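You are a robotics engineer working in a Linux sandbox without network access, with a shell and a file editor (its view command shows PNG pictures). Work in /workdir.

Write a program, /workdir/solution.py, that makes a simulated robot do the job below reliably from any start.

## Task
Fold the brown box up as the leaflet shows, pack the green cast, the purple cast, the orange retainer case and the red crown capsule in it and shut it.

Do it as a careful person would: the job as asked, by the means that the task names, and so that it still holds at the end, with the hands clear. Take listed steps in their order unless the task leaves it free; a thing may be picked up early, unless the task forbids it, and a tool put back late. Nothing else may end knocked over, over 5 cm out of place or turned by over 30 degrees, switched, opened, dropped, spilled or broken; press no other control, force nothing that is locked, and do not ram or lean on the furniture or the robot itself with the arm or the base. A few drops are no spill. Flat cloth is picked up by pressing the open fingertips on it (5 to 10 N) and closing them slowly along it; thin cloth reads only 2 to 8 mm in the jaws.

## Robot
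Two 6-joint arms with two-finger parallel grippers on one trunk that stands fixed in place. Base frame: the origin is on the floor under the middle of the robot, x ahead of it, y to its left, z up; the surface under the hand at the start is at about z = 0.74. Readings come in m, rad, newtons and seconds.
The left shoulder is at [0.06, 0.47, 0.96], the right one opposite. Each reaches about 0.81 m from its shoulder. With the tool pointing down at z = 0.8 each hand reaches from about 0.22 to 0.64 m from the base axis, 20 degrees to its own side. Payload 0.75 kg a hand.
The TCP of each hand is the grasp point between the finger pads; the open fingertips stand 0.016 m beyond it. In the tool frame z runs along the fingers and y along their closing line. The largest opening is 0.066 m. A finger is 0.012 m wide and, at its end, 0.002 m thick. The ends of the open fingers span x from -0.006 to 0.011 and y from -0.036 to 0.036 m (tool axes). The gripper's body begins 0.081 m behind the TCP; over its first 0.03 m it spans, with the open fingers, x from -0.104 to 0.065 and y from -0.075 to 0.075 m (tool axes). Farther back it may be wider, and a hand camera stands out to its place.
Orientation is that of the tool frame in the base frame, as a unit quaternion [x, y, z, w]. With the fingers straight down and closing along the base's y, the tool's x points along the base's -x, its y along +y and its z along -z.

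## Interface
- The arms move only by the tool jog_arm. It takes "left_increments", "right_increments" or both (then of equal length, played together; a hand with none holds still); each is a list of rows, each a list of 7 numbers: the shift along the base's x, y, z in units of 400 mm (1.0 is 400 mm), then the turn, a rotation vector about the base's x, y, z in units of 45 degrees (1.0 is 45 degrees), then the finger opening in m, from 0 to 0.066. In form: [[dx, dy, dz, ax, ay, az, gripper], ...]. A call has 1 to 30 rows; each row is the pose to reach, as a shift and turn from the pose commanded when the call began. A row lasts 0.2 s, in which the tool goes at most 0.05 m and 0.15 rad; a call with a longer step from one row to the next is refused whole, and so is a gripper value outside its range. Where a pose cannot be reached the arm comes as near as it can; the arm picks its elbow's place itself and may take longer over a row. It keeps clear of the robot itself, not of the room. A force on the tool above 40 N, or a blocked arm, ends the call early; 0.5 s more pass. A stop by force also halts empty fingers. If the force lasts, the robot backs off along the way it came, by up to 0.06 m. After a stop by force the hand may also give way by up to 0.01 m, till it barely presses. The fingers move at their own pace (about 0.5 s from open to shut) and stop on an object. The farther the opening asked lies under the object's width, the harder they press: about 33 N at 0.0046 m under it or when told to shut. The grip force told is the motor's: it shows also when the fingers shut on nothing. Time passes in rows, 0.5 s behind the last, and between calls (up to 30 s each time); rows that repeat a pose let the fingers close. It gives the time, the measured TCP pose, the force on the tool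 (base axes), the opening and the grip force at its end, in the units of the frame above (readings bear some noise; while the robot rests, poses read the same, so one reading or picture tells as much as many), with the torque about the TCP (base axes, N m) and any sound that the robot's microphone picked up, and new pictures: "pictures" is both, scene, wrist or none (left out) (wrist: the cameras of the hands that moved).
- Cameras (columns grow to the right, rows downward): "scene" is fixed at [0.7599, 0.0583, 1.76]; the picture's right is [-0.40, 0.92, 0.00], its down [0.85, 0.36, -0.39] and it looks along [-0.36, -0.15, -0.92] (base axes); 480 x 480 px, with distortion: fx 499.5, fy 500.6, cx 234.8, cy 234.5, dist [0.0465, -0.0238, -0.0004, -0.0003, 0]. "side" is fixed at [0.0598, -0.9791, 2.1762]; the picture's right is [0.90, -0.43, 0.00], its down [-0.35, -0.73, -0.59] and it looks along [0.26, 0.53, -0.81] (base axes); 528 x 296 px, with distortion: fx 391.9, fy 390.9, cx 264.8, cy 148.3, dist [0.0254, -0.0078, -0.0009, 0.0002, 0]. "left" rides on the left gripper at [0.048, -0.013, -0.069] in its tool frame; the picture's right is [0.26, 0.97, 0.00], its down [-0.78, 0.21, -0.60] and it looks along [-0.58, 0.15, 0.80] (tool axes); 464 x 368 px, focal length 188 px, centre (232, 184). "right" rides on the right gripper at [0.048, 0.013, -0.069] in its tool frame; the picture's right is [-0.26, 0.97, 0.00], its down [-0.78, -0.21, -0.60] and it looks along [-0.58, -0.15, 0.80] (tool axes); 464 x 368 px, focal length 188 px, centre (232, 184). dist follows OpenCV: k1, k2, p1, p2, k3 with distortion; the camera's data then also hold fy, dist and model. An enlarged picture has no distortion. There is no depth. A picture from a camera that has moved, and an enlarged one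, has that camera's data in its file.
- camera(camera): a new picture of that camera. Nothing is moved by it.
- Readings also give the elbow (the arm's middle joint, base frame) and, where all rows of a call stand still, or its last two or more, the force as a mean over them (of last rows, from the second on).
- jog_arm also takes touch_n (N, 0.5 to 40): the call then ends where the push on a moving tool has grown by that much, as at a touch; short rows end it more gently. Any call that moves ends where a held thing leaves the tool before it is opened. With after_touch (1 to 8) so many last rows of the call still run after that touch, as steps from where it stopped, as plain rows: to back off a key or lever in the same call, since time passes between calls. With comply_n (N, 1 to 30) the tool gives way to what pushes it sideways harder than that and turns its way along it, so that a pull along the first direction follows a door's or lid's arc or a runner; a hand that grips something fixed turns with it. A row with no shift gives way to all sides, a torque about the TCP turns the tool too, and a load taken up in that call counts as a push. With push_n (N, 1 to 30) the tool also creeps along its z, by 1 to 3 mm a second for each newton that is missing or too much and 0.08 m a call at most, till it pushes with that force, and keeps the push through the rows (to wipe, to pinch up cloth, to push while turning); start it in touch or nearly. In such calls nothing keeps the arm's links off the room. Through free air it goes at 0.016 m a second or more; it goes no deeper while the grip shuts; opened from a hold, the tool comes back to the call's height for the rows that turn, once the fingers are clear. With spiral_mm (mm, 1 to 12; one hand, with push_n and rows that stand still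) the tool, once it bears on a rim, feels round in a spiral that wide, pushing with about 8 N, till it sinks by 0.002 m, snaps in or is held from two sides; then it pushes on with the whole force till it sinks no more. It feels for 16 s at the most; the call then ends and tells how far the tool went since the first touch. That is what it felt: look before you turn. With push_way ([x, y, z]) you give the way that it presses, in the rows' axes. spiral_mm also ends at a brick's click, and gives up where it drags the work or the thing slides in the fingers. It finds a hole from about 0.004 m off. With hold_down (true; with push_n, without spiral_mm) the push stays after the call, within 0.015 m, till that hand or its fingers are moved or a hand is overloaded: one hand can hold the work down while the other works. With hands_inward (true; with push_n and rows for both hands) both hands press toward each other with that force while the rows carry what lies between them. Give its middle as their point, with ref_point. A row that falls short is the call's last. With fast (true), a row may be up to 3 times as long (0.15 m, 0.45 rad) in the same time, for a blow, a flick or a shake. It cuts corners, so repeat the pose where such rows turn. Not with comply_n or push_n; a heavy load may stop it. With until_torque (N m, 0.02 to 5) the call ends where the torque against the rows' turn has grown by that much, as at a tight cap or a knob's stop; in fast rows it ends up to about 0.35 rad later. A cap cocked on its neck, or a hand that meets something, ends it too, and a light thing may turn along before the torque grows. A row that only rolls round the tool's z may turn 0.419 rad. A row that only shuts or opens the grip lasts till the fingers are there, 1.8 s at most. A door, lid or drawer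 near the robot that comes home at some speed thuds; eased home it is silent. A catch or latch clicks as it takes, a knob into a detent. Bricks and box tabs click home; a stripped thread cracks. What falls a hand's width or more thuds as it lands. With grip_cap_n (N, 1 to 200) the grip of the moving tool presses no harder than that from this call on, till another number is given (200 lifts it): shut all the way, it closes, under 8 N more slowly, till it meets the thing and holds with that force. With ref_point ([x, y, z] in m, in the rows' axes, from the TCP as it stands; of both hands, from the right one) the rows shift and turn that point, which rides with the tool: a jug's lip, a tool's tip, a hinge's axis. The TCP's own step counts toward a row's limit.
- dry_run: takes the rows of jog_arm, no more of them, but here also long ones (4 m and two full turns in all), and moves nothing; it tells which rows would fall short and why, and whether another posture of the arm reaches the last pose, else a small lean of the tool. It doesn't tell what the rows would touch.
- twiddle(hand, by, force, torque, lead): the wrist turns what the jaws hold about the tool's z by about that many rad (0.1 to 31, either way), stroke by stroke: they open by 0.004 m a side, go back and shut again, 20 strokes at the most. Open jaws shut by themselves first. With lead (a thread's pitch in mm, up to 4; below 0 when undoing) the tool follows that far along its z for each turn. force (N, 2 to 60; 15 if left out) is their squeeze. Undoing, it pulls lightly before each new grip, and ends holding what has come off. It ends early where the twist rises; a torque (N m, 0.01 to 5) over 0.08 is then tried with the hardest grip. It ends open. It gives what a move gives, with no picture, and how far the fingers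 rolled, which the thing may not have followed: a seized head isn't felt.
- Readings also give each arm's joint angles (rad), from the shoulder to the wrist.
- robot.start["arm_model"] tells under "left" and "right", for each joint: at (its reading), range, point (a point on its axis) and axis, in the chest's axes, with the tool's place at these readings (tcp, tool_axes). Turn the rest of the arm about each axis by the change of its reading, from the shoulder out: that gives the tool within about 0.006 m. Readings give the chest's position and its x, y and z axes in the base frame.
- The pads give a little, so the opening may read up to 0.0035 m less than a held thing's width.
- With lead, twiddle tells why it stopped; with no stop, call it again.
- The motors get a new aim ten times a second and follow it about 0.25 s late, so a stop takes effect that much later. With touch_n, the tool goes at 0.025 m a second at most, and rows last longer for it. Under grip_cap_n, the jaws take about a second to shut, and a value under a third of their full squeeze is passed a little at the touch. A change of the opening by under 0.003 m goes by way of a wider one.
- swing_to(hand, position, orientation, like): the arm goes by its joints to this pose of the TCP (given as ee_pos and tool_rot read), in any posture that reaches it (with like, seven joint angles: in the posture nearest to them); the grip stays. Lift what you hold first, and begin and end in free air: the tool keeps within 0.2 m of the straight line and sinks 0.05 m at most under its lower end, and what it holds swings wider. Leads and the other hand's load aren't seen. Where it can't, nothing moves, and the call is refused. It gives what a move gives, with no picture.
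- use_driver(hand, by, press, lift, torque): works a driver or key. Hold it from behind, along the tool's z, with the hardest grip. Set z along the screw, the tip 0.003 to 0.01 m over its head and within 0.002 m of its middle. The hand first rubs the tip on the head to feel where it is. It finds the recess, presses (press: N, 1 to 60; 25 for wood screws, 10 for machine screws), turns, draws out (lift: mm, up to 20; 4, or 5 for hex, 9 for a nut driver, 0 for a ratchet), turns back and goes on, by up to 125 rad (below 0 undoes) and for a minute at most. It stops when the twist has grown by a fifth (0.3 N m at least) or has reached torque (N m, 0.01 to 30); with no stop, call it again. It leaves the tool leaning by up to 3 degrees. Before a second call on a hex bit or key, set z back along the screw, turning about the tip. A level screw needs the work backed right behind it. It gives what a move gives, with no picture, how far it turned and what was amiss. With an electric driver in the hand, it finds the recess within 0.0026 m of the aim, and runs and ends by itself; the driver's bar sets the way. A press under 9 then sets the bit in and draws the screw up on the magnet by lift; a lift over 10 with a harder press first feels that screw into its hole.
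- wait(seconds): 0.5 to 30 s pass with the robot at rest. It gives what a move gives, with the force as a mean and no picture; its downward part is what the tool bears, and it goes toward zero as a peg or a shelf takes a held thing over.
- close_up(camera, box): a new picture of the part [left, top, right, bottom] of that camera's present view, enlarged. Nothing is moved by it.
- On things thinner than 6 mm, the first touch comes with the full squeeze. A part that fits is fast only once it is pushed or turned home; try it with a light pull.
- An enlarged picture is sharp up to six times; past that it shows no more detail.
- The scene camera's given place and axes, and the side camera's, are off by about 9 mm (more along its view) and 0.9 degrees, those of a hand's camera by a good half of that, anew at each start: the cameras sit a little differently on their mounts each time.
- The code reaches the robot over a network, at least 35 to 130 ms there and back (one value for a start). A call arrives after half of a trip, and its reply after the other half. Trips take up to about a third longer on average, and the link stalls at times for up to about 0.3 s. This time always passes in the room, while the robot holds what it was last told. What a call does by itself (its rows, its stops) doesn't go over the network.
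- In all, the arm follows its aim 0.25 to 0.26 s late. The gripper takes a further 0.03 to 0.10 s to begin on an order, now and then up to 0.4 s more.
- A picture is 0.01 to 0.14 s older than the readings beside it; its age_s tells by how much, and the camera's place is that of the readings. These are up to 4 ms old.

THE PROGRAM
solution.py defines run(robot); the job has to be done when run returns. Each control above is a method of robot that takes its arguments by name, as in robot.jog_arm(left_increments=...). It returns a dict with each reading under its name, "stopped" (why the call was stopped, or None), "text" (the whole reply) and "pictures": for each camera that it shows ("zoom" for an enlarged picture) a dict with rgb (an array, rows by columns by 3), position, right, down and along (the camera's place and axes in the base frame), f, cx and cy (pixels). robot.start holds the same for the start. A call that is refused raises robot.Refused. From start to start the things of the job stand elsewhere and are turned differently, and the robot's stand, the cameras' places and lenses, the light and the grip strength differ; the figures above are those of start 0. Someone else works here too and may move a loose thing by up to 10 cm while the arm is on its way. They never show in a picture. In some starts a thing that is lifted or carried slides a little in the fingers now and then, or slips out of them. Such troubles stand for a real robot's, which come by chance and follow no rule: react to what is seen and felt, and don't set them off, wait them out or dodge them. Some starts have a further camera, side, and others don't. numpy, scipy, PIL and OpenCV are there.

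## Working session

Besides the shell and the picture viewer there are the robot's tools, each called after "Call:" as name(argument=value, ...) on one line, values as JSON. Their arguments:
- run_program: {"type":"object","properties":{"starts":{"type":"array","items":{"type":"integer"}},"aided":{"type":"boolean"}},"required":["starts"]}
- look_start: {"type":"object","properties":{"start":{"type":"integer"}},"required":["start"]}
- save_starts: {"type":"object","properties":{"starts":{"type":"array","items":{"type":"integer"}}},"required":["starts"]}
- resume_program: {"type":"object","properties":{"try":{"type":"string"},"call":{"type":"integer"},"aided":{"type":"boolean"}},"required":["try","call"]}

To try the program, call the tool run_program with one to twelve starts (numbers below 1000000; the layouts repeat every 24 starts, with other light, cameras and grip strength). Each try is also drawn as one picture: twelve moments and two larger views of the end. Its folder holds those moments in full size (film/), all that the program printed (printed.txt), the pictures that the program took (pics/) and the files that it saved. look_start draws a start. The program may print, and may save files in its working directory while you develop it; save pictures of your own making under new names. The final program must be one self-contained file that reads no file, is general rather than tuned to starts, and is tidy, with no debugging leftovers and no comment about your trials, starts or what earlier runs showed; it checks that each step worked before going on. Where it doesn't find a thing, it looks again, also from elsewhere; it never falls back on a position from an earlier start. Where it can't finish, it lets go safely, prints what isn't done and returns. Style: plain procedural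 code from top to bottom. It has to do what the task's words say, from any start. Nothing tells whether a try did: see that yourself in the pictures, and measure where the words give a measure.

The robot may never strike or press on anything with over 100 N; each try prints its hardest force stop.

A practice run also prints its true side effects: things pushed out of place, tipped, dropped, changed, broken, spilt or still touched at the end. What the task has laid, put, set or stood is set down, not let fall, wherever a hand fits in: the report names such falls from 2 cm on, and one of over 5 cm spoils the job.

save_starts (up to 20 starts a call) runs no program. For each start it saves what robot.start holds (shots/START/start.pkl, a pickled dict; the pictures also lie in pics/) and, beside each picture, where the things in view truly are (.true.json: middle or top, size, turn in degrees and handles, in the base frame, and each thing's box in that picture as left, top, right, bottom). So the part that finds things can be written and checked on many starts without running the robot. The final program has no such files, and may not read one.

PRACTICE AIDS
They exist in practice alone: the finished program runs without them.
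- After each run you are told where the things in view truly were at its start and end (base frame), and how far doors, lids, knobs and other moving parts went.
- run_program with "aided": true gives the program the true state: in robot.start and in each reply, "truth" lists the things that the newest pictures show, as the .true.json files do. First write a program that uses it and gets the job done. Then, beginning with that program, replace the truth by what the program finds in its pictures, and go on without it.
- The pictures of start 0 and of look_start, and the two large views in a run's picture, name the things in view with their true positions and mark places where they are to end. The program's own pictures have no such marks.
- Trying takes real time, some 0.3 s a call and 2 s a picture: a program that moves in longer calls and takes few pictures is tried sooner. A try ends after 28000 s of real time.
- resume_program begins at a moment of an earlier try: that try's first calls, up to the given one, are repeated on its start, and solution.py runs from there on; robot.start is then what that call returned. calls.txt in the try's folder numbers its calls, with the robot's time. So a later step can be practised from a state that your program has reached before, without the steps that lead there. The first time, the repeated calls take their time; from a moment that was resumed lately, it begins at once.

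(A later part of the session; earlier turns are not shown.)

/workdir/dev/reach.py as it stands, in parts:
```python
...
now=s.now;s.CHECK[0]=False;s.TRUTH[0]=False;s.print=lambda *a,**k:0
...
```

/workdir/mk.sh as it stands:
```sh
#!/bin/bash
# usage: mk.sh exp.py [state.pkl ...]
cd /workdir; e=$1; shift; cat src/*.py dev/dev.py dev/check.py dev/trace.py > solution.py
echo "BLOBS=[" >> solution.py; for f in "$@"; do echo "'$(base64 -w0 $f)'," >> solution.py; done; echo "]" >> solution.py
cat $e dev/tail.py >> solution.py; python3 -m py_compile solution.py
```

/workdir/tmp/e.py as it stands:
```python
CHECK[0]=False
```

```bash
cd /workdir && cat src/f_fold.py src/g_pack.py
```

```text
# ---------------------------------------------------------------- folding

def crease_sides():
    """Hold the far side down, lift the blank by its near edge and twist the near side, so that both stay raised.

    The edge is lifted by the friction of one fingertip, which the gripper keeps pressed against it.
    """
    place_blank(max(0.375, now["edge"] + 0.115), 0.045, -25)
    spot = (0.112, 0.04, CARD)
    hold("right", spot, lean_for("right", spot), 18)
    hinge, axes = (np.array([0.0915, 0.066, CARD / 2]), -X, UP), ry(-12) @ aim(0, 0, -90)

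    def pose(tilt, slope):
        return placed(on_arc(hinge, tilt, 0.183) + ry(slope - 90) @ UP * 0.025, ry(slope - 78) @ axes)

    catch_edge("left", hinge, 0.2282, axes)
    grip("left", 0.0, cap=4)
    angle, radius = polar(fingertip("left", -1), hinge)
    sweep("left", hinge, [(angle, radius, axes, 6, 0), (7, radius, axes, 6, 1), (40, radius, axes, 6, 2.5)])
    widths = np.linspace(opening("left"), 0, 6)
    follow({"left": between(where("left"), pose(39, 78), count=6)}, {"left": widths}, rest=1, grip_cap_n=200)
    check_pinch("left")
    pause(6)
    follow({"left": [pose(*row) for row in spread([(39, 78), (20, 98)], 12)]})
    pause(3)
    check_pinch("left")
    follow({"left": [pose(*row) for row in spread([(20, 98), (19, 65)], 7)]})
    release("left")
    release("right")
    now["angles"].update({"far side": 18, "near side": 40})
    look()


def fold_side(sign):
    """Get a finger under a side and bend it far past upright, so that it springs back to upright."""
    name, (hand, helper) = SIDES[sign] + " side", HANDS[::-sign]
    place_blank(max(0.375, now["edge"] + 0.11), 0.045, -25)
    along = -0.055 if sign > 0 else 0.06
    hold(helper, (-0.01 * sign, -0.7 * along, CARD), aim(-90 * sign, 33, -90 * sign - 30), 22)
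    lean = 12 + max(0, now["box"][0] - 0.375) * 300 * (sign > 0)
    low, high = (ry(tilt * sign) @ aim(90 * sign, lean, 90 * sign) for tilt in (20, 8))
    hinge, under = (np.array([0.0915 * sign, along, CARD / 2]), sign * X, UP), np.clip(now["angles"][name] - 14, 2, 25)
    travel(hand, finger_at(on_arc(hinge, under, 0.06) + 0.012 * UP, low, -1, OPEN), OPEN)
    bend(hand, hinge, [(under + 10, 0.064, low, 0, 0), (under, 0.056, low, 0, 0), (under, 0.038, low, 5, 0),
                       (under + 16, 0.038, low, 6, 6), (48, 0.036, low, 3, 6), (75, 0.035, high, 0, 5),
                       (130, 0.035, high, 0, 5), (147, 0.035, high, 0, 9)])
    sweep(hand, hinge, [(142, 0.035, high, 0, 4), (76, 0.037, high, 0, 0), (68, 0.06, high, 0, 0)])
    now["angles"].update({name: 89, SIDES[sign] + " front ear": -22, SIDES[sign] + " back ear": -22})
    look()
    check(find_angle([overview(), inspect()], name, np.arange(0, 96, 5)) > 62, "the %s does not stand" % name)
    now["angles"][name] = 89


def fold_ear(sign, end):
    """Pinch an ear and twist it round into the box; end is -1 at the front and 1 at the back."""
    if end < 0:
        hand, name = "right", SIDES[sign] + " front ear"
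        place_blank(max(0.385, now["edge"] + 0.075), 0.03, 0)
        hold("left", (0, 0.07, CARD), aim(-90, 40, 0), 16)
    else:
        hand, name = "left", SIDES[sign] + " back ear"
        place_box()
        hold_front_wall(-0.055 * sign)
    pivot = np.array([0.092 * sign, 0.0782 * end, 0.011])
    tilt = np.degrees(np.arcsin(np.clip((np.hypot(*(at(*pivot) - SHOULDER[hand])[:2]) - 0.57) / 0.216, 0, 0.15)))

    def pose(angle):
        return placed(pivot + rz(angle * sign * end) @ Y * 0.036 * end, aim(-50 * end, tilt, (angle - 90) * sign * end))

    start = max(-12, now["angles"][name])
    pinch(hand, pose(start), 0.055)
    follow({hand: [pose(angle) for angle in np.arange(start + 5, 141, 5)]})
    pause(13)
    check_pinch(hand)
    follow({hand: [pose(angle) for angle in np.arange(133, 80, -7)]})
    release(hand)
    now["angles"][name] = 84


FRONT_HINGE = (np.array([0, -0.0816, CARD / 2]), -Y, UP)

# The way of the finger that rolls the inner wall over the upright front wall, in degrees, millimetres and newtons:
# the inner wall's bend, the finger's y and z, the hand's tilt and opening, and the forces onward and down.
ROLL = [(0, -92, 88, 24, 56, 1, 0), (8, -75, 87, 24, 56, 6, 3), (33, -61, 79, 24, 56, 4, 6),
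        (65, -50, 64, 24, 56, 1, 7), (81, -48, 55, 22, 42, 0, 7), (100, -48, 44, 14, 39, 0, 10),
        (122, -48, 30, 8, 38, 0, 9), (139, -51, 17, 2, 35, 0, 6), (148, -56, 11, 2, 30, 0, 3)]


def raise_front_wall():
    """Lift the front edge and plough under it until the front wall stands against the ears."""
    hold("left", (0, 0.04, CARD), aim(-90, 42, 0), 24)
    low, high, hinge = aim(90, 20, 0), aim(90, 10, 0), FRONT_HINGE
    angle, start = catch_edge("right", hinge, 0.0954, low)
    angle, radius = sweep("right", hinge, [(angle, start, low, 6, 0), (12, start, low, 6.5, 1.5)])
    sweep("right", hinge, [(angle, radius, low, 6, 2), (22, 0.091, low, 5, 3), (40, 0.089, low, 3, 3)])
    sweep("right", hinge, [(40, 0.089, low, 3, 3), (46, 0.06, low, 3, 4), (60, 0.042, low, 1, 5),
                           (76, 0.04, high, 0, 4)])
    pause(4)
    sweep("right", hinge, [(76, 0.04, high, 0, 2), (60, 0.07, high, 0, 0), (52, 0.115, high, 0, 0)])
    pictures = [inspect(-0.05), overview()]
    check(find_angle(pictures, "front wall", np.arange(0, 91, 4)) > 25, "the front wall stays down")
    track(pictures[1:], ("front wall",), (10, 5, 3))


def roll_stages():
    """The stages of the roll: from behind the walls as they stand, and on from the bend that they already have."""
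    wall, bent = now["angles"]["front wall"], 2 * now["angles"]["inner wall"]
    stages = [(np.array([0, y, z]) / 1000, aim(90, tilt, 0), width / 1000, np.array([0, onward, -down]))
              for angle, y, z, tilt, width, onward, down in ROLL if angle >= min(bent - 10, 80)]
    angle, radius = polar(stages[0][0], FRONT_HINGE)
    width = stages[0][2] if bent > 70 else 0.0
    return [(on_arc(FRONT_HINGE, max(8, angle + wall - 93), radius + gap), aim(90, 24, 0), width, np.zeros(3))
            for gap in (0.02, 0)] + stages


def seat_tabs():
    """Pinch the inner wall against the front wall and rock both down; tells whether the tabs have clicked."""
    move("right", [placed((0, -0.078, 0.012), aim(90, 4, 0))], 0.003, width=0.0, rest=2)
    point, clicks = in_box(where("right")[0]), now["reply"]["text"].count("click")
    for force, tilt, cap in ((16, -5, 20), (22, 4, 20), (22, -5, 20), (28, 4, 26), (28, -5, 26), (28, 4, 14)):
        if clicks >= 2:
            break
        follow({"right": between(where("right"), placed(point, aim(90, tilt, 0)), count=4)},
               forces={"right": -force * UP}, rest=1, grip_cap_n=cap)
        clicks += now["reply"]["text"].count("click")
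    ease("right", -5 * UP)
    return clicks > 0


def roll_inner_wall():
    """Push the inner wall over the ears and down, until its tabs sit in their slots."""
    if "inner wall" in now["angles"]:
        # The step is being repeated, so the walls may be bent in any way.
        find_angles([overview(), inspect(-0.05)], [{"front wall": wall, "wall top": half, "inner wall": half}
                                                   for wall in range(5, 91, 5) for half in range(0, 91, 10)])
    wall, half = now["angles"]["front wall"], now["angles"].setdefault("inner wall", 0)
    if min(wall, half) <= 80:
        place_blank(max(0.385, now["edge"] + 0.075), 0.03, 0, 2.5)
        if wall + half < 20:
            raise_front_wall()
        hold("left", (0, 0.04, CARD), aim(-90, 42, 0), 24)
        stages = roll_stages()
        point, axes, width, _ = stages[0]
        travel("right", finger_at(point, axes, 1, width), width, 0.11)
        lead("right", stages)
        check(seat_tabs(), "the tabs do not click into their slots")
    now["angles"].update({"front wall": 90, "wall top": 85, "inner wall": 95,
                          "far front ear": 90, "near front ear": 90})
    look()


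def flap_pose(wall, lid, flap):
    """The pose of a hand that pinches the flap, at these angles of the back wall, the lid and the flap."""
    return on_panel("flap", (0, 0.29), -Y, {"back wall": wall, "lid": lid, "flap": flap})


def raise_back_wall():
    """Tip the box to pinch the flap, and lead the lid up until the back wall stands against the ears."""
    place_box()
    hold_front_wall()
    wall, lid = (now["angles"].get(name, 0) for name in ("back wall", "lid"))
    if wall + lid < 20:
        tip_box([6, 12], 2)
        wall, lid = wall + 12, lid + 10
    pinch("left", flap_pose(wall, lid, 5), OPEN, 0.16)
    tip_box([6, -4], 10)
    path = [flap_pose(*row) for row in spread([(wall, lid, 5), (50, 6, -8), (90, 6, -12)], 12)]
    follow({"left": path}, forces={"left": np.array([-3 * axes[:, 2] for _, axes in path])})
    pause(10)
    check_pinch("left")
    follow({"left": [flap_pose(*row) for row in spread([(90, 6, -12), (46, 6, 0)], 12)]})
    release("left")
    tip_box([0], 14)
    now["angles"].update({"back wall": 41, "lid": 0})
    look_at_lid()
    check(now["angles"]["back wall"] > 25, "the back wall stays down")


def look_at_lid():
    """Measure how far the back wall has sprung back with the lid."""
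    park("left")
    pictures = [overview()]
    find_angle(pictures, "back wall", np.arange(0, 92, 2))
    track(pictures, ("back wall",), (8, 4, 3))


def fold_wing(sign):
    """Pinch a wing from beyond the lid's edge and twist it far past square."""
    name = SIDES[sign] + " wing"
    hold_front_wall()
    look_at_lid()

    def pose(angle, wall):
        along = -Y - np.interp(angle, [30, 120], [0, 0.6]) * sign * X
        return on_panel(name, (0.109 * sign, 0.245), along, {name: angle, "back wall": wall})

    # The lid is led to a slope at which the wrist has room for the whole twist.
    start, slope = (now["angles"].get(name, 0), now["angles"]["back wall"]), 46 + 6 * sign
    pinch("left", pose(*start), OPEN, 0.26)
    follow({"left": [pose(*row) for row in spread([start, (start[0] / 2 + 77, slope), (155, slope)], 15)]})
    pause(12)
    check_pinch("left")
    follow({"left": [pose(*row) for row in spread([(155, slope), (92, slope - 2 * sign)], 9)]})
    release("left")
    now["angles"].update({name: 87, "lid": -3})


def fold_flap():
    """Pinch the flap and bend it past square."""
    hold_front_wall()
    look_at_lid()
    wall, lid, flap = (now["angles"].get(name, 0) for name in ("back wall", "lid", "flap"))
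    # If the flap leans away from the hand, the fingers come from above and straighten it.
    lean = max(0, wall + lid + flap - 85)
    start = wall, lid + lean / 12, flap - lean * 13 / 12
    pinch("left", flap_pose(*start), OPEN, 0.26)
    follow({"left": [flap_pose(*row) for row in spread([start, (35, 8, 50), (25, 8, 100)], 13)]})
    pause(6)
    check_pinch("left")
    follow({"left": [flap_pose(*row) for row in spread([(25, 8, 100), (43, 5 + lid / 3, 55)], 10)]})
    release("left")
    now["angles"].update({"back wall": 41, "lid": max(-2, lid - 10), "flap": 56})
    park("left")
    park("right")
    look_at_lid()


# ---------------------------------------------------------------- packing

# Where each thing goes in the box, clear of the room that the wings and the flap will need.
CELLS = {"green cast": (-0.038, 0.042), "purple cast": (0.038, 0.042),
         "orange retainer case": (-0.038, -0.031), "red crown capsule": (0.038, -0.029)}
GRIP_HEIGHT, CARRY_HEIGHT = 0.0115, 0.072


def thing_views():
    """Pictures of the tray and the box: from the hand where it is, from the scene camera, then from elsewhere."""
    yield take("right")
    park("right")
    yield close_view(np.array([0.42, -0.17, TABLE]), 0.3)
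    over_box = now["box"][0], now["box"][1] - 0.09, 90
    for x, y, roll in ((0.42, -0.38, 90), over_box, (0.3, -0.25, 0), (0.5, -0.2, -130)):
        travel("right", within_reach("right", (np.array([x, y, TABLE + 0.16]), aim(0, 0, roll))), OPEN, 0.16)
        yield take("right")


def search(name):
    """The place of a thing, from the first picture that shows it well, or else from the best one."""
    best = None, np.inf
    for picture in thing_views():
        best = min(best, find_thing(name, picture), key=lambda found: found[1])
        if best[1] < 0.0013:
            break
    check(best[1] < 0.003, "the %s is not to be seen" % name)
    return best[0]


def is_packed(name, picture):
    """Whether the picture shows the thing in its cell, and out of the way of the wings and the flap."""
    place, misfit = find_thing(name, picture)
    if misfit > 0.003:
        return False
    points = next(iter(THINGS[name].values()))[0] @ rz(np.degrees(place[2])).T + [place[0], place[1], FLOOR]
    x, y, _ = np.array([in_box(point) for point in points]).T
    near_cell = np.linalg.norm(in_box(np.r_[place[:2], FLOOR])[:2] - CELLS[name]) < 0.016
    return near_cell and np.abs(x).max() < 0.082 and -0.068 < y.min() and y.max() < 0.084


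def grasp_pose(place, tilt):
    """The fingers close along the thing's x axis, and the hand leans across it, away from the shoulder."""
    reach = place[:2] - SHOULDER["right"][:2]
    lowest = np.degrees(np.arctan2(reach[1], reach[0])) - 65
    roll = (np.degrees(place[2]) + 90 - lowest) % 180 + lowest
    return np.r_[place[:2], TABLE + GRIP_HEIGHT], aim(roll, tilt, roll)


def pick(name, place, tilt):
    """Look at the thing from close by until it lies under the hand, and take it; gives the hand's pose."""
    for _ in range(4):
        if name == "red crown capsule":
            place[2] = (place[2] + np.pi / 4) % (np.pi / 2) - np.pi / 4
        pose = grasp_pose(place, tilt)
        if np.linalg.norm(where("right")[0] - backed(pose, 0.06)[0]) < 0.008 \
                and np.linalg.norm(turn_between(where("right")[1], pose[1])) < 0.15:
            break
        travel("right", backed(pose, 0.06), OPEN, 0.085)
        pause(0.5)
        place, misfit = find_thing(name, take("right"))
        check(misfit < 0.0035, "the %s is no longer where it was" % name)
    move("right", [backed(pose, 0.035)], 0.008)
    move("right", [pose], 0.008)
    check(grip("right", 0.0, cap=22) > 0.018, "the fingers have missed the %s" % name)
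    return where("right")


def carry(name, poses, step, force=None):
    """Move with a thing in the right hand, and make sure that it is still there."""
    unhindered = move("right", poses, step, force=force)
    if not unhindered:
        pause(2)
    check(opening("right") > 0.018, "the %s has slipped from the fingers" % name)
    check(unhindered, "the %s has met something on its way" % name)


def over(pose):
    """The pose at the height at which a thing clears the walls."""
    return raised(pose, TABLE + CARRY_HEIGHT - pose[0][2])


def set_down(name, pose):
    """Lower the thing until it bears on the ground, let go and draw back."""
    carry(name, [over(pose), raised(pose, 0.012)], 0.01)
    carry(name, [raised(pose, -0.001)], 0.004, -4 * UP)
    grip("right", min(OPEN, opening("right") + 0.012))
    move("right", [backed(where("right"), 0.09)], 0.012)
    grip("right", OPEN)


def pack(name):
    """Bring a thing to its cell; if the box is gone meanwhile, put the thing back."""
    look()
    place_box()
    place = search(name)
    tilt = 10 + max(0, now["box"][0] - 0.385) * 280
    source = pick(name, place, tilt)
    cell = (*CELLS[name], source[0][2] - TABLE), aim(90, tilt, 90)
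    try:
        carry(name, [over(source)], 0.012)
        carry(name, [over(placed(*cell))], 0.02)
        confirm()
        set_down(name, placed(*cell))
    except Trouble:
        if opening("right") > 0.018:
            set_down(name, source)
        raise
    check(any(is_packed(name, picture) for picture in thing_views()), "the %s does not lie in its place" % name)
```

```bash
cd /workdir && cat src/h_shut.py src/i_run.py; ./mk.sh tmp/e.py; timeout 500 python3 dev/reach.py 6
```

```text
# ---------------------------------------------------------------- shutting

def outside_of(name, along, wall, lid, flap=0):
    """A point on the outer face of the lid or its flap, this far from its crease, in box axes."""
    origin, axes = panel_poses(angles={"back wall": wall, "lid": lid, "flap": flap})[name]
    return in_box(origin + axes @ [0, PANELS[name]["pivot"][1] + along, 0])


def lid_finger(wall, lid, along, tilt):
    """The left hand's pose with its front finger on the lid; the other finger comes to lie behind the back wall."""
    return finger_at(outside_of("lid", along, wall, lid), aim(-90, tilt, 0), -1, OPEN)


def flap_finger(lid, flap, along):
    """The right hand's pose with its shut fingers on the outside of the flap."""
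    return placed(outside_of("flap", along, 91, lid, flap) - 0.0014 * Y, aim(90, 45, 0))


def push_lid():
    """Bring a straight lid over with one finger; its stiff crease takes the back wall up first."""
    wall, lid = min(53, now["angles"]["back wall"]), min(8, now["angles"]["lid"])
    start = lid_finger(wall - 8, lid, 0.14, 52)
    travel("left", backed(start, 0.05), OPEN, 0.22)
    move("left", [start], 0.015)
    stages = [(wall - 8, lid, 0.14, 52), (65, 8, 0.135, 48), (91, 14, 0.125, 44), (91, 30, 0.095, 40),
              (91, 42, 0.07, 36), (91, 55, 0.052, 33), (91, 67, 0.05, 31)]
    return follow({"left": [lid_finger(*row) for row in spread(stages, 7)]})


def push_back_wall():
    """Bring a lid over that is already creased: push the back wall up, then open the other finger over the lid."""
    stages = [(outside_of("back wall", 0.037, wall, 0), aim(-90, tilt, 0), width, -push * Y)
              for wall, tilt, width, push in ((30, 58, 0, 0), (60, 58, 0, 1), (91, 58, 0, 3), (91, 58, 0.03, 3),
                                              (91, 50, OPEN, 3), (91, 31, OPEN, 3))]
    travel("left", backed(placed(*stages[0][:2]), 0.05), 0.0, 0.12)
    move("left", [placed(*stages[0][:2])], 0.015)
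    return lead("left", stages)


def bring_lid_over():
    """Hold the box with the right hand, and bring the lid over with the left until the wings are in the box."""
    hold("right", (0, -0.0785, 0.047), aim(90, 50, 0), 20)
    unhindered = push_lid() if now["angles"]["lid"] < 25 else push_back_wall()
    # From here on, the lid would spring back to these angles if it were let go.
    now["angles"].update({"back wall": 50, "lid": 45})
    check(unhindered and follow({"left": [lid_finger(91, 67, along, 31) for along in (0.053, 0.056, 0.059, 0.06)]},
                                forces={"left": -3 * UP - 3 * box_pose()[1] @ Y}), "the lid does not come over")


def tuck_flap():
    """Push the flap well in with the right hand, and lower the lid so that the flap passes behind the front wall."""
    ahead = box_pose()[1] @ Y
    ease("right", -3 * UP)
    now["right"]["press"] = 0
    move("right", [backed(where("right"), 0.04), backed(flap_finger(67, 40, 0.024), 0.02)], 0.012)
    follow({"right": [flap_finger(*row) for row in spread([(67, 40, 0.024), (67, 80, 0.023), (68, 118, 0.022)], 5)]},
           forces={"right": ahead * np.linspace(0, 7, 10)[:, None]})
    for stages in ([(68, 118, 0.022, 31), (75, 118, 0.024, 25)], [(75, 118, 0.024, 25), (81, 112, 0.016, 20)]):
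        rows = spread(stages, 4)
        follow({"right": [flap_finger(lid, flap, along) for lid, flap, along, _ in rows],
                "left": [lid_finger(91, lid, 0.061, tilt) for lid, _, _, tilt in rows]},
               forces={"right": 7 * ahead - 2 * UP, "left": -6 * UP - 5 * ahead})
    move("right", [raised(backed(where("right"), 0.02), 0.01)], 0.008)


def press_lid():
    """Press the lid level, with one finger on its edge and one on the front wall; tells whether it went down."""
    axes = aim(90, 8, 0)
    travel("right", placed((0, -0.064, 0.085), axes), 0.024)
    move("right", [placed((0, -0.064, 0.05), axes)], 0.004, force=-10 * UP)
    now["right"]["press"] = 10
    pause(12)
    flush = in_box(where("right")[0])[2] < 0.058
    move("left", [backed(where("left"), 0.05)], 0.012)
    return flush


def prepare_lid():
    """See how the open lid stands, and crease its flap again if that has been flattened."""
    place_box()
    if now["angles"]["lid"] > 25:
        pictures = [overview(), inspect()]
        find_angle(pictures, "lid", np.arange(-5, 66, 4))
        track(pictures, ("back wall", "lid"), (10, 5, 3))
    if now["angles"]["flap"] < 40:
        fold_flap()
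    look_at_lid()


def shut_lid():
    """Shut the lid, and make sure with the hands clear that it stays so."""
    look()
    if now["angles"]["back wall"] < 80:
        prepare_lid()
        bring_lid_over()
        tuck_flap()
    flush = press_lid()
    for hand in HANDS:
        park(hand)
    pictures = [overview(), inspect()]
    if any(is_packed(name, picture) for name in CELLS for picture in pictures):
        # A flap that has missed the box is pressed flat, and the lid springs up.
        now["angles"].update({"back wall": 50, "lid": 54, "flap": 25})
        raise Trouble("the lid has sprung open")
    now["angles"].update({"back wall": 90, "lid": 90, "flap": 90})
    track(pictures, (), (10, 5, 3))
    check(flush and find_angle(pictures, "lid", np.arange(60, 96, 3)) > 82, "the lid is not level")


# ---------------------------------------------------------------- the job

def job():
    """The steps in their order: what each does, and the call that does it."""
    steps = [("find the blank", survey), ("crease the sides", crease_sides),
             ("fold up the far side", fold_side, 1), ("fold up the near side", fold_side, -1),
             ("turn in the far front ear", fold_ear, 1, -1), ("turn in the near front ear", fold_ear, -1, -1),
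             ("raise the front wall", raise_front_wall), ("roll the inner wall over", roll_inner_wall),
             ("turn in the far back ear", fold_ear, 1, 1), ("turn in the near back ear", fold_ear, -1, 1),
             ("raise the back wall", raise_back_wall),
             ("fold the far wing", fold_wing, 1), ("fold the near wing", fold_wing, -1), ("fold the flap", fold_flap)]
    return steps + [("pack the " + name, pack, name) for name in CELLS] + [("shut the lid", shut_lid)]


def do(title, step, *arguments):
    """Do a step; where its checks fail, let go, look again and repeat it. Tells whether it is done."""
    for attempt in range(5):
        try:
            if attempt:
                look()
            step(*arguments)
            return True
        except (Trouble, now["robot"].Refused) as trouble:
            print("Trying to %s: %s." % (title, trouble))
    return False


def run(robot):
    begin(robot)
    steps = job()
    while steps and do(*steps[0]):
        steps.pop(0)
    for hand in HANDS:
        try:
            park(hand)
        except (Trouble, robot.Refused) as trouble:
            print("The %s hand is not parked: %s." % (hand, trouble))
    print("Not done: %s." % ", ".join(step[0] for step in steps) if steps else "The box is packed and shut.")Traceback (most recent call last):
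  File "/workdir/dev/reach.py", line 38, in <module>
    for st in s.job()[1:]: T[0]=st[0];s._do(*st)
                                      ~~~~~^^^^^
  File "/workdir/solution.py", line 1543, in do
    step(*arguments)
    ~~~~^^^^^^^^^^^^
  File "/workdir/solution.py", line 1211, in roll_inner_wall
    wall, half = now["angles"]["front wall"], now["angles"].setdefault("inner wall", 0)
                 ~~~~~~~~~~~~~^^^^^^^^^^^^^^
KeyError: 'front wall'
```

```bash
cd /workdir && cat dev/reach.py
```

```text
# offline reach check with the box off its goals: python3 dev/reach.py
import sys,pickle,numpy as np,collections
sys.path.insert(0,'/workdir')
import solution as s
from scipy.spatial.transform import Rotation
class Rb:
    start=pickle.load(open('/workdir/shots/1/start.pkl','rb'));Refused=KeyboardInterrupt
    def wait(**k): return now['reply']
now=s.now;s.CHECK[0]=False;s.TRUTH[0]=False;s.print=lambda *a,**k:0
def put(h,pose,w):
    now['reply'][h+'_tool_rot']=Rotation.from_matrix(pose[1]).as_quat();now['reply'][h+'_ee_pos']=pose[0]-pose[1]@s.TIP;now['reply'][h+'_gripper_width']=w;now[h]['grip']=w
BAD=collections.defaultdict(list);T=['']
def f(paths,grips=None,forces=None,rest=0,**o):
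    for h,p in paths.items():
        for x in p:
            if not s.reachable(h,x,-0.004):
                q=s.inverse(h,x);fr=sys._getframe(1);names=[]
                while fr and len(names)<5: names.append('%s:%d'%(fr.f_code.co_name,fr.f_lineno));fr=fr.f_back
                BAD[T[0],h,' '.join(n for n in names if not n.startswith(('g:','follow','do:','move','<mod')))].append((now['edge'],np.linalg.norm(s.wrist_offset(h,x)),q[1],q[4],q[5]));break
        put(h,p[-1],np.atleast_1d((grips or {}).get(h,now[h]['grip']))[-1])
    return True
s._follow=f
s.track=lambda *a,**k:{n:99 for n in s.PANELS}
s.match_box=lambda *a:(1,now['box']);s.find_angle=lambda *a:90
s.check=s.ease=s.truth=s.overview=s.close_view=s.show=s.mark=s.grip=lambda *a,**k:1
s.take=lambda c,*a:{'camera':c}
rng=np.random.default_rng(0)
s.find_thing=lambda n,p:(TH.copy(),0.0005)
pb=s.place_blank;px=s.place_box
def place_blank(*a): pb(*a);now['box']=np.array([a[0],a[1],np.radians(a[2])])+rng.uniform(-1,1,3)*[0.011,0.013,0.09]
def place_box(): px();now['box']=np.array([max(0.385, now["edge"] + 0.075), -0.025, np.radians(-3)])+rng.uniform(-1,1,3)*[0.014,0.014,0.06]
s.place_blank=place_blank;s.place_box=place_box
N=int(sys.argv[1]) if len(sys.argv)>1 else 30
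for i in range(N):
    s.begin(Rb);now['reply']=dict(Rb.start,text='click click')
    for h in s.HANDS: now[h]["sure"]=True;put(h,s.park_pose(h),s.OPEN)
    now['edge']=[0.2,0.28,0.31][i%3];now['box']=np.array([0.4,0,0.1]);TH=np.array([rng.uniform(0.32,0.57),rng.uniform(-0.33,-0.21),rng.choice([0,np.pi])+rng.uniform(-0.15,0.15)])
    for st in s.job()[1:]: T[0]=st[0];s._do(*st)
for k,v in BAD.items(): v=np.array(v);print(len(v),k,'edges',set(v[:,0].tolist()),np.abs(v[:,1:]).max(0).round(3))
```

```bash
cd /workdir && python3 - <<'E'
p='dev/reach.py'
t=open(p).read()
t=t.replace("s.find_angle=lambda *a:90","s.find_angle=lambda p,n,c:(now['angles'].update({n:45}) if n=='front wall' else None) or 90")
open(p,'w').write(t)
E
timeout 550 python3 dev/reach.py 6; cp -r src bak/src_065; cat src/*.py > solution.py; python3 -m py_compile solution.py
```

```text
(no output)
```

Call:
run_program(starts=[136,137,138,139,140,141,142,143,144,145,146,147])

```text
start 136: the program ran to its end; ended at 387 s after 177 calls; force stops 0; side effects: none; picture: runs/065_start136/film.png
truly, at the start (base frame, m): brown box middle [0.446, 0.021, 0.741], turned 9.0 degrees; green cast middle [0.51, -0.312, 0.758], turned 91.0 degrees; brown box inside top [0.446, 0.023, 0.743], turned 9.0 degrees; purple cast middle [0.408, -0.229, 0.758], turned 91.0 degrees; orange retainer case middle [0.407, -0.315, 0.757], turned 91.0 degrees; red crown capsule middle [0.508, -0.223, 0.755], turned 91.0 degrees; brown box left side middle [0.333, 0.003, 0.741], turned to 0.0 degrees (shut 90.0, open 0.0); brown box left back ear middle [0.317, 0.105, 0.741], turned to 0.0 degrees (shut 90.0, open 0.0); brown box left front ear middle [0.35, -0.102, 0.741], turned to -0.0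 degrees (shut 90.0, open 0.0); brown box back wall middle [0.429, 0.124, 0.741], turned to -0.0 degrees (shut 90.0, open 0.0); brown box front wall middle [0.462, -0.082, 0.741], turned to -0.0 degrees (shut 90.0, open 0.0); dispatch tray middle [0.458, -0.27, 0.746], turned 91.0 degrees; brown box wall top middle [0.466, -0.107, 0.741], turned to -0.0 degrees (shut 90.0, open 0.0); brown box left lid wing middle [0.31, 0.208, 0.741], turned to 0.0 degrees (shut 90.0, open 0.0); brown box inner wall middle [0.471, -0.132, 0.741], turned to 0.0 degrees (shut 90.0, open 0.0); teal t-shirt middle [0.486, -0.55, 0.785], its own corners (two of the hem, then the upper outer ends) [[0.53, -0.414, 0.746], [0.505, -0.55, 0.745], [0.409, -0.464, 0.747], [0.565, -0.48, 0.745]], the middle of its top edge [0.477, -0.689, 0.753], 13% lying open
truly, at the end (base frame, m): brown box middle [0.421, 0.046, 0.741], turned -24.0 degrees; green cast middle [0.51, -0.312, 0.758], turned 91.0 degrees; brown box inside top [0.422, 0.047, 0.743], turned -24.0 degrees; purple cast middle [0.408, -0.229, 0.758], turned 91.0 degrees; orange retainer case middle [0.407, -0.315, 0.757], turned 91.0 degrees; red crown capsule middle [0.508, -0.223, 0.755], turned 91.0 degrees; teal t-shirt middle [0.486, -0.55, 0.785], its own corners (two of the hem, then the upper outer ends) [[0.53, -0.414, 0.746], [0.505, -0.55, 0.745], [0.409, -0.464, 0.747], [0.565, -0.48, 0.745]], the middle of its top edge [0.477, -0.689, 0.753], 13% lying open; brown box left lid wing middle [0.411, 0.277, 0.742], turned to 0.3 degrees (shut 90.0, open 0.0); dispatch tray middle [0.458, -0.27, 0.746], turned 91.0 degrees; brown box left back ear middle [0.36, 0.187, 0.742], turned to 0.0 degrees (shut 90.0, open 0.0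); folded teal t-shirt middle [0.552, 0.503, 0.769], turned -89.0 degrees; folded teal t-shirt middle [0.557, 0.507, 0.749], turned -91.0 degrees; brown box lid flap middle [0.543, 0.317, 0.742], turned to -0.6 degrees (shut 90.0, open 0.0); brown box lid middle [0.505, 0.231, 0.742], turned to -0.4 degrees (shut 90.0, open 0.0); brown box inner wall middle [0.357, -0.096, 0.742], turned to -0.0 degrees (shut 90.0, open 0.0); brown box left side middle [0.317, 0.093, 0.742], turned to 0.5 degrees (shut 90.0, open 0.0)
truly, parts that move: brown box left side turns from 90 (shut) to 0 (open) degrees: 0 at the start, -0.1 to 0.6 on the way, 0.5 at the end; brown box left back ear turns from 90 (shut) to 0 (open) degrees: 0 at the start, 0 to 0.1 on the way, 0 at the end; brown box left front ear turns from 90 (shut) to 0 (open) degrees: -0 at the start, -0.6 to 0.1 on the way, -0.6 at the end; brown box back wall turns from 90 (shut) to 0 (open) degrees: -0 at the start, -0.1 to 0.7 on the way, 0.4 at the end; brown box front wall turns from 90 (shut) to 0 (open) degrees: -0 at the start, -0.1 to 0.4 on the way, 0.4 at the end; brown box wall top turns from 90 (shut) to 0 (open) degrees: -0 at the start, -0 to 0.7 on the way, 0.5 at the end; brown box left lid wing turns from 90 (shut) to 0 (open) degrees: 0 at the start, 0 to 0.4 on the way, 0.3 at the end; brown box inner wall turns from 90 (shut) to 0 (open) degrees: 0 at the start, 0 to 0 on the way, -0 at the end
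Trying to crease the sides: the left hand has no hold of the card.
Trying to crease the sides: the left hand has no hold of the card.
Trying to crease the sides: the left hand has no hold of the card.
Trying to crease the sides: the left hand has no hold of the card.
Trying to crease the sides: the left hand has no hold of the card.
Not done: crease the sides, fold up the far side, fold up the near side, turn in the far front ear, turn in the near front ear, raise the front wall, roll the inner wall over, turn in the far back ear, turn in the near back ear, raise the back wall, fold the far wing, fold the near wing, fold the flap, pack the green cast, pack the purple cast, pack the orange retainer case, pack the red crown capsule, shut the lid.

start 137: the program ran to its end; ended at 941 s after 403 calls; force stops 0; side effects: none; picture: runs/065_start137/film.png
truly, at the start (base frame, m): brown box middle [0.288, -0.053, 0.741], turned -8.0 degrees; green cast middle [0.269, -0.291, 0.758], turned -90.0 degrees; brown box inside top [0.289, -0.051, 0.743], turned -8.0 degrees; purple cast middle [0.371, -0.375, 0.758], turned -90.0 degrees; orange retainer case middle [0.372, -0.289, 0.757], turned -90.0 degrees; red crown capsule middle [0.271, -0.38, 0.755], turned -90.0 degrees; brown box back wall middle [0.303, 0.051, 0.741], turned to -0.0 degrees (shut 90.0, open 0.0); brown box left side middle [0.175, -0.037, 0.741], turned to 0.0 degrees (shut 90.0, open 0.0); brown box front wall middle [0.274, -0.156, 0.741], turned to -0.0 degrees (shut 90.0, open 0.0); brown box right side middle [0.401, -0.068, 0.741], turned to 0.0 degrees (shut 90.0, open 0.0); brown box wall top middle [0.271, -0.182, 0.741], turned to -0.0 degrees (shut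 90.0, open 0.0); brown box left back ear middle [0.19, 0.065, 0.741], turned to 0.0 degrees (shut 90.0, open 0.0); brown box right back ear middle [0.415, 0.034, 0.741], turned to 0.0 degrees (shut 90.0, open 0.0); brown box left front ear middle [0.161, -0.143, 0.741], turned to -0.0 degrees (shut 90.0, open 0.0); brown box inner wall middle [0.267, -0.207, 0.741], turned to 0.0 degrees (shut 90.0, open 0.0); brown box right front ear middle [0.387, -0.174, 0.741], turned to -0.0 degrees (shut 90.0, open 0.0)
truly, at the end (base frame, m): brown box middle [0.384, -0.019, 0.741], turned -2.0 degrees; green cast middle [0.345, 0.019, 0.757], turned -94.0 degrees; brown box inside top [0.384, -0.018, 0.743], turned -2.0 degrees; purple cast middle [0.422, 0.022, 0.757], turned -89.0 degrees; orange retainer case middle [0.343, -0.05, 0.756], turned -94.0 degrees; red crown capsule middle [0.422, -0.047, 0.754], turned -92.0 degrees; folded teal t-shirt middle [0.408, 0.497, 0.769], turned -85.0 degrees; dispatch tray middle [0.321, -0.333, 0.746], turned -90.0 degrees; teal t-shirt middle [0.336, -0.6, 0.785], its own corners (two of the hem, then the upper outer ends) [[0.38, -0.464, 0.746], [0.355, -0.6, 0.745], [0.259, -0.514, 0.747], [0.415, -0.53, 0.745]], the middle of its top edge [0.327, -0.739, 0.753], 13% lying open; folded teal t-shirt middle [0.413, 0.505, 0.749], turned -88.0 degrees; grey laundry basket middle [0.465, -0.6, 0.765], turned -90.0 degrees; brown box wall top middle [0.38, -0.098, 0.787], turned to 85.8 degrees (shut 90.0, open 0.0); brown box left front ear middle [0.317, -0.095, 0.764], turned to 89.6 degrees (shut 90.0, open 0.0); brown box front wall middle [0.38, -0.101, 0.764], turned to 89.3 degrees (shut 90.0, open 0.0); brown box lid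 flap middle [0.381, -0.089, 0.773], turned to 88.0 degrees (shut 90.0, open 0.0); brown box inner wall middle [0.381, -0.094, 0.765], turned to 93.2 degrees (shut 90.0, open 0.0)
truly, parts that move: brown box back wall turns from 90 (shut) to 0 (open) degrees: -0 at the start, -1.2 to 90.6 on the way, 88.7 at the end; brown box left side turns from 90 (shut) to 0 (open) degrees: 0 at the start, -0.1 to 148 on the way, 89.1 at the end; brown box front wall turns from 90 (shut) to 0 (open) degrees: -0 at the start, -0.1 to 90.7 on the way, 89.3 at the end; brown box right side turns from 90 (shut) to 0 (open) degrees: 0 at the start, 0 to 150.5 on the way, 89.8 at the end; brown box wall top turns from 90 (shut) to 0 (open) degrees: -0 at the start, -0 to 97.4 on the way, 85.8 at the end; brown box left back ear turns from 90 (shut) to 0 (open) degrees: 0 at the start, -33.4 to 137.9 on the way, 89.5 at the end; brown box right back ear turns from 90 (shut) to 0 (open) degrees: 0 at the start, -44.8 to 138 on the way, 89.5 at the end; brown box left front ear turns from 90 (shut) to 0 (open) degrees: -0 at the start, -33.4 to 138.2 on the way, 89.6 at the end
Trying to crease the sides: the left hand has no hold of the card.
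The box is packed and shut.

start 138: the program ran to its end; ended at 993 s after 435 calls; force stops 0; side effects: none; picture: runs/065_start138/film.png
truly, at the start (base frame, m): brown box middle [0.409, 0.028, 0.741], turned 9.0 degrees; green cast middle [0.42, -0.226, 0.758], turned -94.0 degrees; brown box inside top [0.409, 0.03, 0.743], turned 9.0 degrees; purple cast middle [0.516, -0.317, 0.758], turned -94.0 degrees; orange retainer case middle [0.524, -0.231, 0.757], turned -94.0 degrees; red crown capsule middle [0.416, -0.315, 0.755], turned -94.0 degrees; brown box left side middle [0.296, 0.011, 0.741], turned to 0.0 degrees (shut 90.0, open 0.0); brown box back wall middle [0.393, 0.131, 0.741], turned to -0.0 degrees (shut 90.0, open 0.0); brown box left back ear middle [0.28, 0.113, 0.741], turned to 0.0 degrees (shut 90.0, open 0.0); dispatch tray middle [0.469, -0.272, 0.746], turned -94.0 degrees; brown box front wall middle [0.425, -0.075, 0.741], turned to -0.0 degrees (shut 90.0, open 0.0); brown box lid middle [0.378, 0.229, 0.741], turned to 0.0 degrees (shut 90.0, open 0.0); brown box left lid wing middle [0.274, 0.216, 0.741], turned to 0.0 degrees (shut 90.0, open 0.0); brown box left front ear middle [0.313, -0.095, 0.741], turned to -0.0 degrees (shut 90.0, open 0.0); brown box right side middle [0.522, 0.046, 0.741], turned to 0.0 degrees (shut 90.0, open 0.0); brown box right back ear middle [0.506, 0.148, 0.741], turned to 0.0 degrees (shut 90.0, open 0.0)
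truly, at the end (base frame, m): brown box middle [0.384, -0.034, 0.741], turned -3.0 degrees; green cast middle [0.348, 0.007, 0.757], turned -95.0 degrees; brown box inside top [0.384, -0.032, 0.743], turned -3.0 degrees; purple cast middle [0.422, 0.002, 0.757], turned -92.0 degrees; orange retainer case middle [0.343, -0.067, 0.756], turned -94.0 degrees; red crown capsule middle [0.42, -0.067, 0.754], turned -93.0 degrees; teal t-shirt middle [0.436, -0.55, 0.785], its own corners (two of the hem, then the upper outer ends) [[0.48, -0.414, 0.746], [0.455, -0.55, 0.745], [0.359, -0.464, 0.747], [0.515, -0.48, 0.745]], the middle of its top edge [0.427, -0.689, 0.753], 13% lying open; folded teal t-shirt middle [0.502, 0.507, 0.769], turned -90.0 degrees; folded teal t-shirt middle [0.507, 0.507, 0.749], turned -91.0 degrees; dispatch tray middle [0.469, -0.272, 0.746], turned -94.0 degrees; brown box wall top middle [0.38, -0.112, 0.787], turned to 83.3 degrees (shut 90.0, open 0.0); brown box left front ear middle [0.317, -0.109, 0.765], turned to 89.6 degrees (shut 90.0, open 0.0); brown box front wall middle [0.38, -0.116, 0.764], turned to 89.4 degrees (shut 90.0, open 0.0); grey laundry basket middle [0.565, -0.55, 0.765], turned -90.0 degrees; brown box lid flap middle [0.38, -0.104, 0.772], turned to 88.7 degrees (shut 90.0, open 0.0); brown box inner wall middle [0.38, -0.109, 0.765], turned to 95.7 degrees (shut 90.0, open 0.0)
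truly, parts that move: brown box left side turns from 90 (shut) to 0 (open) degrees: 0 at the start, -0.1 to 148.9 on the way, 88.9 at the end; brown box back wall turns from 90 (shut) to 0 (open) degrees: -0 at the start, -1.2 to 90.6 on the way, 88.6 at the end; brown box left back ear turns from 90 (shut) to 0 (open) degrees: 0 at the start, -37.3 to 138.1 on the way, 89.4 at the end; brown box front wall turns from 90 (shut) to 0 (open) degrees: -0 at the start, -0.1 to 91 on the way, 89.4 at the end; brown box lid turns from 90 (shut) to 0 (open) degrees: 0 at the start, -16 to 90.7 on the way, 90.7 at the end; brown box left lid wing turns from 90 (shut) to 0 (open) degrees: 0 at the start, 0 to 142.5 on the way, 87.4 at the end; brown box left front ear turns from 90 (shut) to 0 (open) degrees: -0 at the start, -37.4 to 138.4 on the way, 89.6 at the end; brown box right side turns from 90 (shut) to 0 (open) degrees: 0 at the start, 0 to 148.2 on the way, 89.7 at the end
Trying to crease the sides: the left hand has no hold of the card.
The box is packed and shut.

start 139: the program ran to its end; ended at 295 s after 223 calls; force stops 0; side effects: none; picture: runs/065_start139/film.png
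truly, at the start (base frame, m): brown box middle [0.395, 0.032, 0.741], turned -20.0 degrees; green cast middle [0.391, -0.236, 0.758], turned -90.0 degrees; brown box inside top [0.395, 0.034, 0.743], turned -20.0 degrees; purple cast middle [0.494, -0.32, 0.758], turned -90.0 degrees; orange retainer case middle [0.495, -0.234, 0.757], turned -90.0 degrees; red crown capsule middle [0.393, -0.325, 0.755], turned -90.0 degrees; dispatch tray middle [0.443, -0.278, 0.746], turned -90.0 degrees; teal t-shirt middle [0.436, -0.55, 0.785], its own corners (two of the hem, then the upper outer ends) [[0.48, -0.414, 0.746], [0.454, -0.55, 0.745], [0.359, -0.464, 0.747], [0.515, -0.48, 0.745]], the middle of its top edge [0.427, -0.69, 0.753], 13% lying open; brown box left side middle [0.287, 0.071, 0.741], turned to 0.0 degrees (shut 90.0, open 0.0); brown box left front ear middle [0.251, -0.029, 0.741], turned to -0.0 degrees (shut 90.0, open 0.0); brown box front wall middle [0.359, -0.066, 0.741], turned to -0.0 degrees (shut 90.0, open 0.0); brown box left back ear middle [0.323, 0.168, 0.741], turned to 0.0 degrees (shut 90.0, open 0.0); brown box wall top middle [0.35, -0.09, 0.741], turned to -0.0 degrees (shut 90.0, open 0.0); brown box inner wall middle [0.342, -0.114, 0.741], turned to 0.0 degrees (shut 90.0, open 0.0); grey laundry basket middle [0.565, -0.55, 0.765], turned -90.0 degrees; brown box back wall middle [0.43, 0.13, 0.741], turned to -0.0 degrees (shut 90.0, open 0.0)
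truly, at the end (base frame, m): brown box middle [0.395, 0.032, 0.741], turned -20.0 degrees; green cast middle [0.391, -0.236, 0.758], turned -90.0 degrees; brown box inside top [0.395, 0.034, 0.743], turned -20.0 degrees; purple cast middle [0.494, -0.32, 0.758], turned -90.0 degrees; orange retainer case middle [0.495, -0.234, 0.757], turned -90.0 degrees; red crown capsule middle [0.393, -0.325, 0.755], turned -90.0 degrees; teal t-shirt middle [0.436, -0.55, 0.785], its own corners (two of the hem, then the upper outer ends) [[0.48, -0.414, 0.746], [0.454, -0.55, 0.745], [0.359, -0.464, 0.747], [0.515, -0.48, 0.745]], the middle of its top edge [0.427, -0.69, 0.753], 13% lying open; brown box left lid wing middle [0.367, 0.262, 0.741], turned to 0.0 degrees (shut 90.0, open 0.0); folded teal t-shirt middle [0.502, 0.503, 0.769], turned -89.0 degrees; dispatch tray middle [0.443, -0.278, 0.746], turned -90.0 degrees; folded teal t-shirt middle [0.507, 0.507, 0.749], turned -91.0 degrees; brown box lid flap middle [0.496, 0.312, 0.741], turned to 0.0 degrees (shut 90.0, open 0.0); brown box left back ear middle [0.323, 0.168, 0.741], turned to 0.0 degrees (shut 90.0, open 0.0); brown box lid middle [0.464, 0.223, 0.741], turned to 0.0 degrees (shut 90.0, open 0.0); grey laundry basket middle [0.565, -0.55, 0.765], turned -90.0 degrees; brown box inner wall middle [0.342, -0.114, 0.741], turned to 0.0 degrees (shut 90.0, open 0.0)
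truly, parts that move: brown box left side turns from 90 (shut) to 0 (open) degrees: 0 at the start, 0 to 0 on the way, 0 at the end; brown box left front ear turns from 90 (shut) to 0 (open) degrees: -0 at the start, -0 to -0 on the way, -0 at the end; brown box front wall turns from 90 (shut) to 0 (open) degrees: -0 at the start, -0 to -0 on the way, -0 at the end; brown box left back ear turns from 90 (shut) to 0 (open) degrees: 0 at the start, 0 to 0 on the way, 0 at the end; brown box wall top turns from 90 (shut) to 0 (open) degrees: -0 at the start, -0 to -0 on the way, -0 at the end; brown box inner wall turns from 90 (shut) to 0 (open) degrees: 0 at the start, 0 to 0 on the way, 0 at the end; brown box back wall turns from 90 (shut) to 0 (open) degrees: -0 at the start, -0 to -0 on the way, -0 at the end; brown box left lid wing turns from 90 (shut) to 0 (open) degrees: 0 at the start, 0 to 0 on the way, 0 at the end
Trying to find the blank: the fingertips are not seen rightly.
Trying to find the blank: the fingertips are not seen rightly.
Trying to find the blank: the fingertips are not seen rightly.
Trying to find the blank: the fingertips are not seen rightly.
Trying to find the blank: the fingertips are not seen rightly.
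Not done: find the blank, crease the sides, fold up the far side, fold up the near side, turn in the far front ear, turn in the near front ear, raise the front wall, roll the inner wall over, turn in the far back ear, turn in the near back ear, raise the back wall, fold the far wing, fold the near wing, fold the flap, pack the green cast, pack the purple cast, pack the orange retainer case, pack the red crown capsule, shut the lid.

start 140: the program ran to its end; ended at 948 s after 403 calls; force stops 0; side effects: none; picture: runs/065_start140/film.png
truly, at the start (base frame, m): brown box middle [0.388, 0.049, 0.741], turned -31.0 degrees; green cast middle [0.337, -0.237, 0.758], turned -86.0 degrees; brown box inside top [0.389, 0.05, 0.743], turned -31.0 degrees; purple cast middle [0.446, -0.313, 0.758], turned -86.0 degrees; orange retainer case middle [0.44, -0.227, 0.757], turned -86.0 degrees; red crown capsule middle [0.346, -0.326, 0.755], turned -86.0 degrees; teal t-shirt middle [0.386, -0.55, 0.785], its own corners (two of the hem, then the upper outer ends) [[0.43, -0.414, 0.746], [0.404, -0.55, 0.745], [0.309, -0.464, 0.747], [0.465, -0.48, 0.745]], the middle of its top edge [0.377, -0.69, 0.753], 13% lying open; brown box front wall middle [0.335, -0.041, 0.741], turned to -0.0 degrees (shut 90.0, open 0.0); brown box wall top middle [0.322, -0.063, 0.741], turned to -0.0 degrees (shut 90.0, open 0.0); brown box inner wall middle [0.309, -0.085, 0.741], turned to 0.0 degrees (shut 90.0, open 0.0); brown box left side middle [0.29, 0.107, 0.741], turned to 0.0 degrees (shut 90.0, open 0.0); brown box left front ear middle [0.236, 0.016, 0.741], turned to -0.0 degrees (shut 90.0, open 0.0); dispatch tray middle [0.392, -0.275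, 0.746], turned -86.0 degrees; brown box right side middle [0.486, -0.01, 0.741], turned to 0.0 degrees (shut 90.0, open 0.0); brown box right front ear middle [0.431, -0.101, 0.741], turned to -0.0 degrees (shut 90.0, open 0.0); grey laundry basket middle [0.515, -0.55, 0.765], turned -90.0 degrees
truly, at the end (base frame, m): brown box middle [0.386, -0.027, 0.741], turned -2.0 degrees; green cast middle [0.349, 0.014, 0.757], turned -94.0 degrees; brown box inside top [0.386, -0.025, 0.743], turned -2.0 degrees; purple cast middle [0.425, 0.013, 0.757], turned -88.0 degrees; orange retainer case middle [0.347, -0.057, 0.756], turned -93.0 degrees; red crown capsule middle [0.422, -0.056, 0.754], turned -92.0 degrees; teal t-shirt middle [0.386, -0.55, 0.785], its own corners (two of the hem, then the upper outer ends) [[0.43, -0.414, 0.746], [0.404, -0.55, 0.745], [0.309, -0.464, 0.747], [0.465, -0.48, 0.745]], the middle of its top edge [0.377, -0.69, 0.753], 13% lying open; folded teal t-shirt middle [0.452, 0.503, 0.769], turned -89.0 degrees; folded teal t-shirt middle [0.457, 0.507, 0.749], turned -91.0 degrees; dispatch tray middle [0.392, -0.275, 0.746], turned -86.0 degrees; grey laundry basket middle [0.515, -0.55, 0.765], turned -90.0 degrees; brown box wall top middle [0.383, -0.105, 0.786], turned to 93.7 degrees (shut 90.0, open 0.0); brown box left front ear middle [0.32, -0.103, 0.764], turned to 89.6 degrees (shut 90.0, open 0.0); brown box front wall middle [0.383, -0.108, 0.764], turned to 89.4 degrees (shut 90.0, open 0.0); brown box lid flap middle [0.384, -0.097, 0.771], turned to 87.4 degrees (shut 90.0, open 0.0); brown box inner wall middle [0.383, -0.101, 0.764], turned to 85.4 degrees (shut 90.0, open 0.0)
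truly, parts that move: brown box front wall turns from 90 (shut) to 0 (open) degrees: -0 at the start, -0.1 to 90.7 on the way, 89.4 at the end; brown box wall top turns from 90 (shut) to 0 (open) degrees: -0 at the start, -0 to 97.4 on the way, 93.7 at the end; brown box inner wall turns from 90 (shut) to 0 (open) degrees: 0 at the start, 0 to 111 on the way, 85.4 at the end; brown box left side turns from 90 (shut) to 0 (open) degrees: 0 at the start, -0.1 to 149.8 on the way, 89.8 at the end; brown box left front ear turns from 90 (shut) to 0 (open) degrees: -0 at the start, -41.3 to 137.9 on the way, 89.6 at the end; brown box right side turns from 90 (shut) to 0 (open) degrees: 0 at the start, 0 to 155.9 on the way, 89.8 at the end; brown box right front ear turns from 90 (shut) to 0 (open) degrees: -0 at the start, -63.3 to 137.6 on the way, 89.6 at the end; brown box left lid wing turns from 90 (shut) to 0 (open) degrees: 0 at the start, -0.1 to 144 on the way, 87.6 at the end
Trying to crease the sides: the left hand has no hold of the card.
The box is packed and shut.

start 141: the program ran to its end; ended at 986 s after 431 calls; force stops 3, the hardest at 40 N; side effects: none; picture: runs/065_start141/film.png
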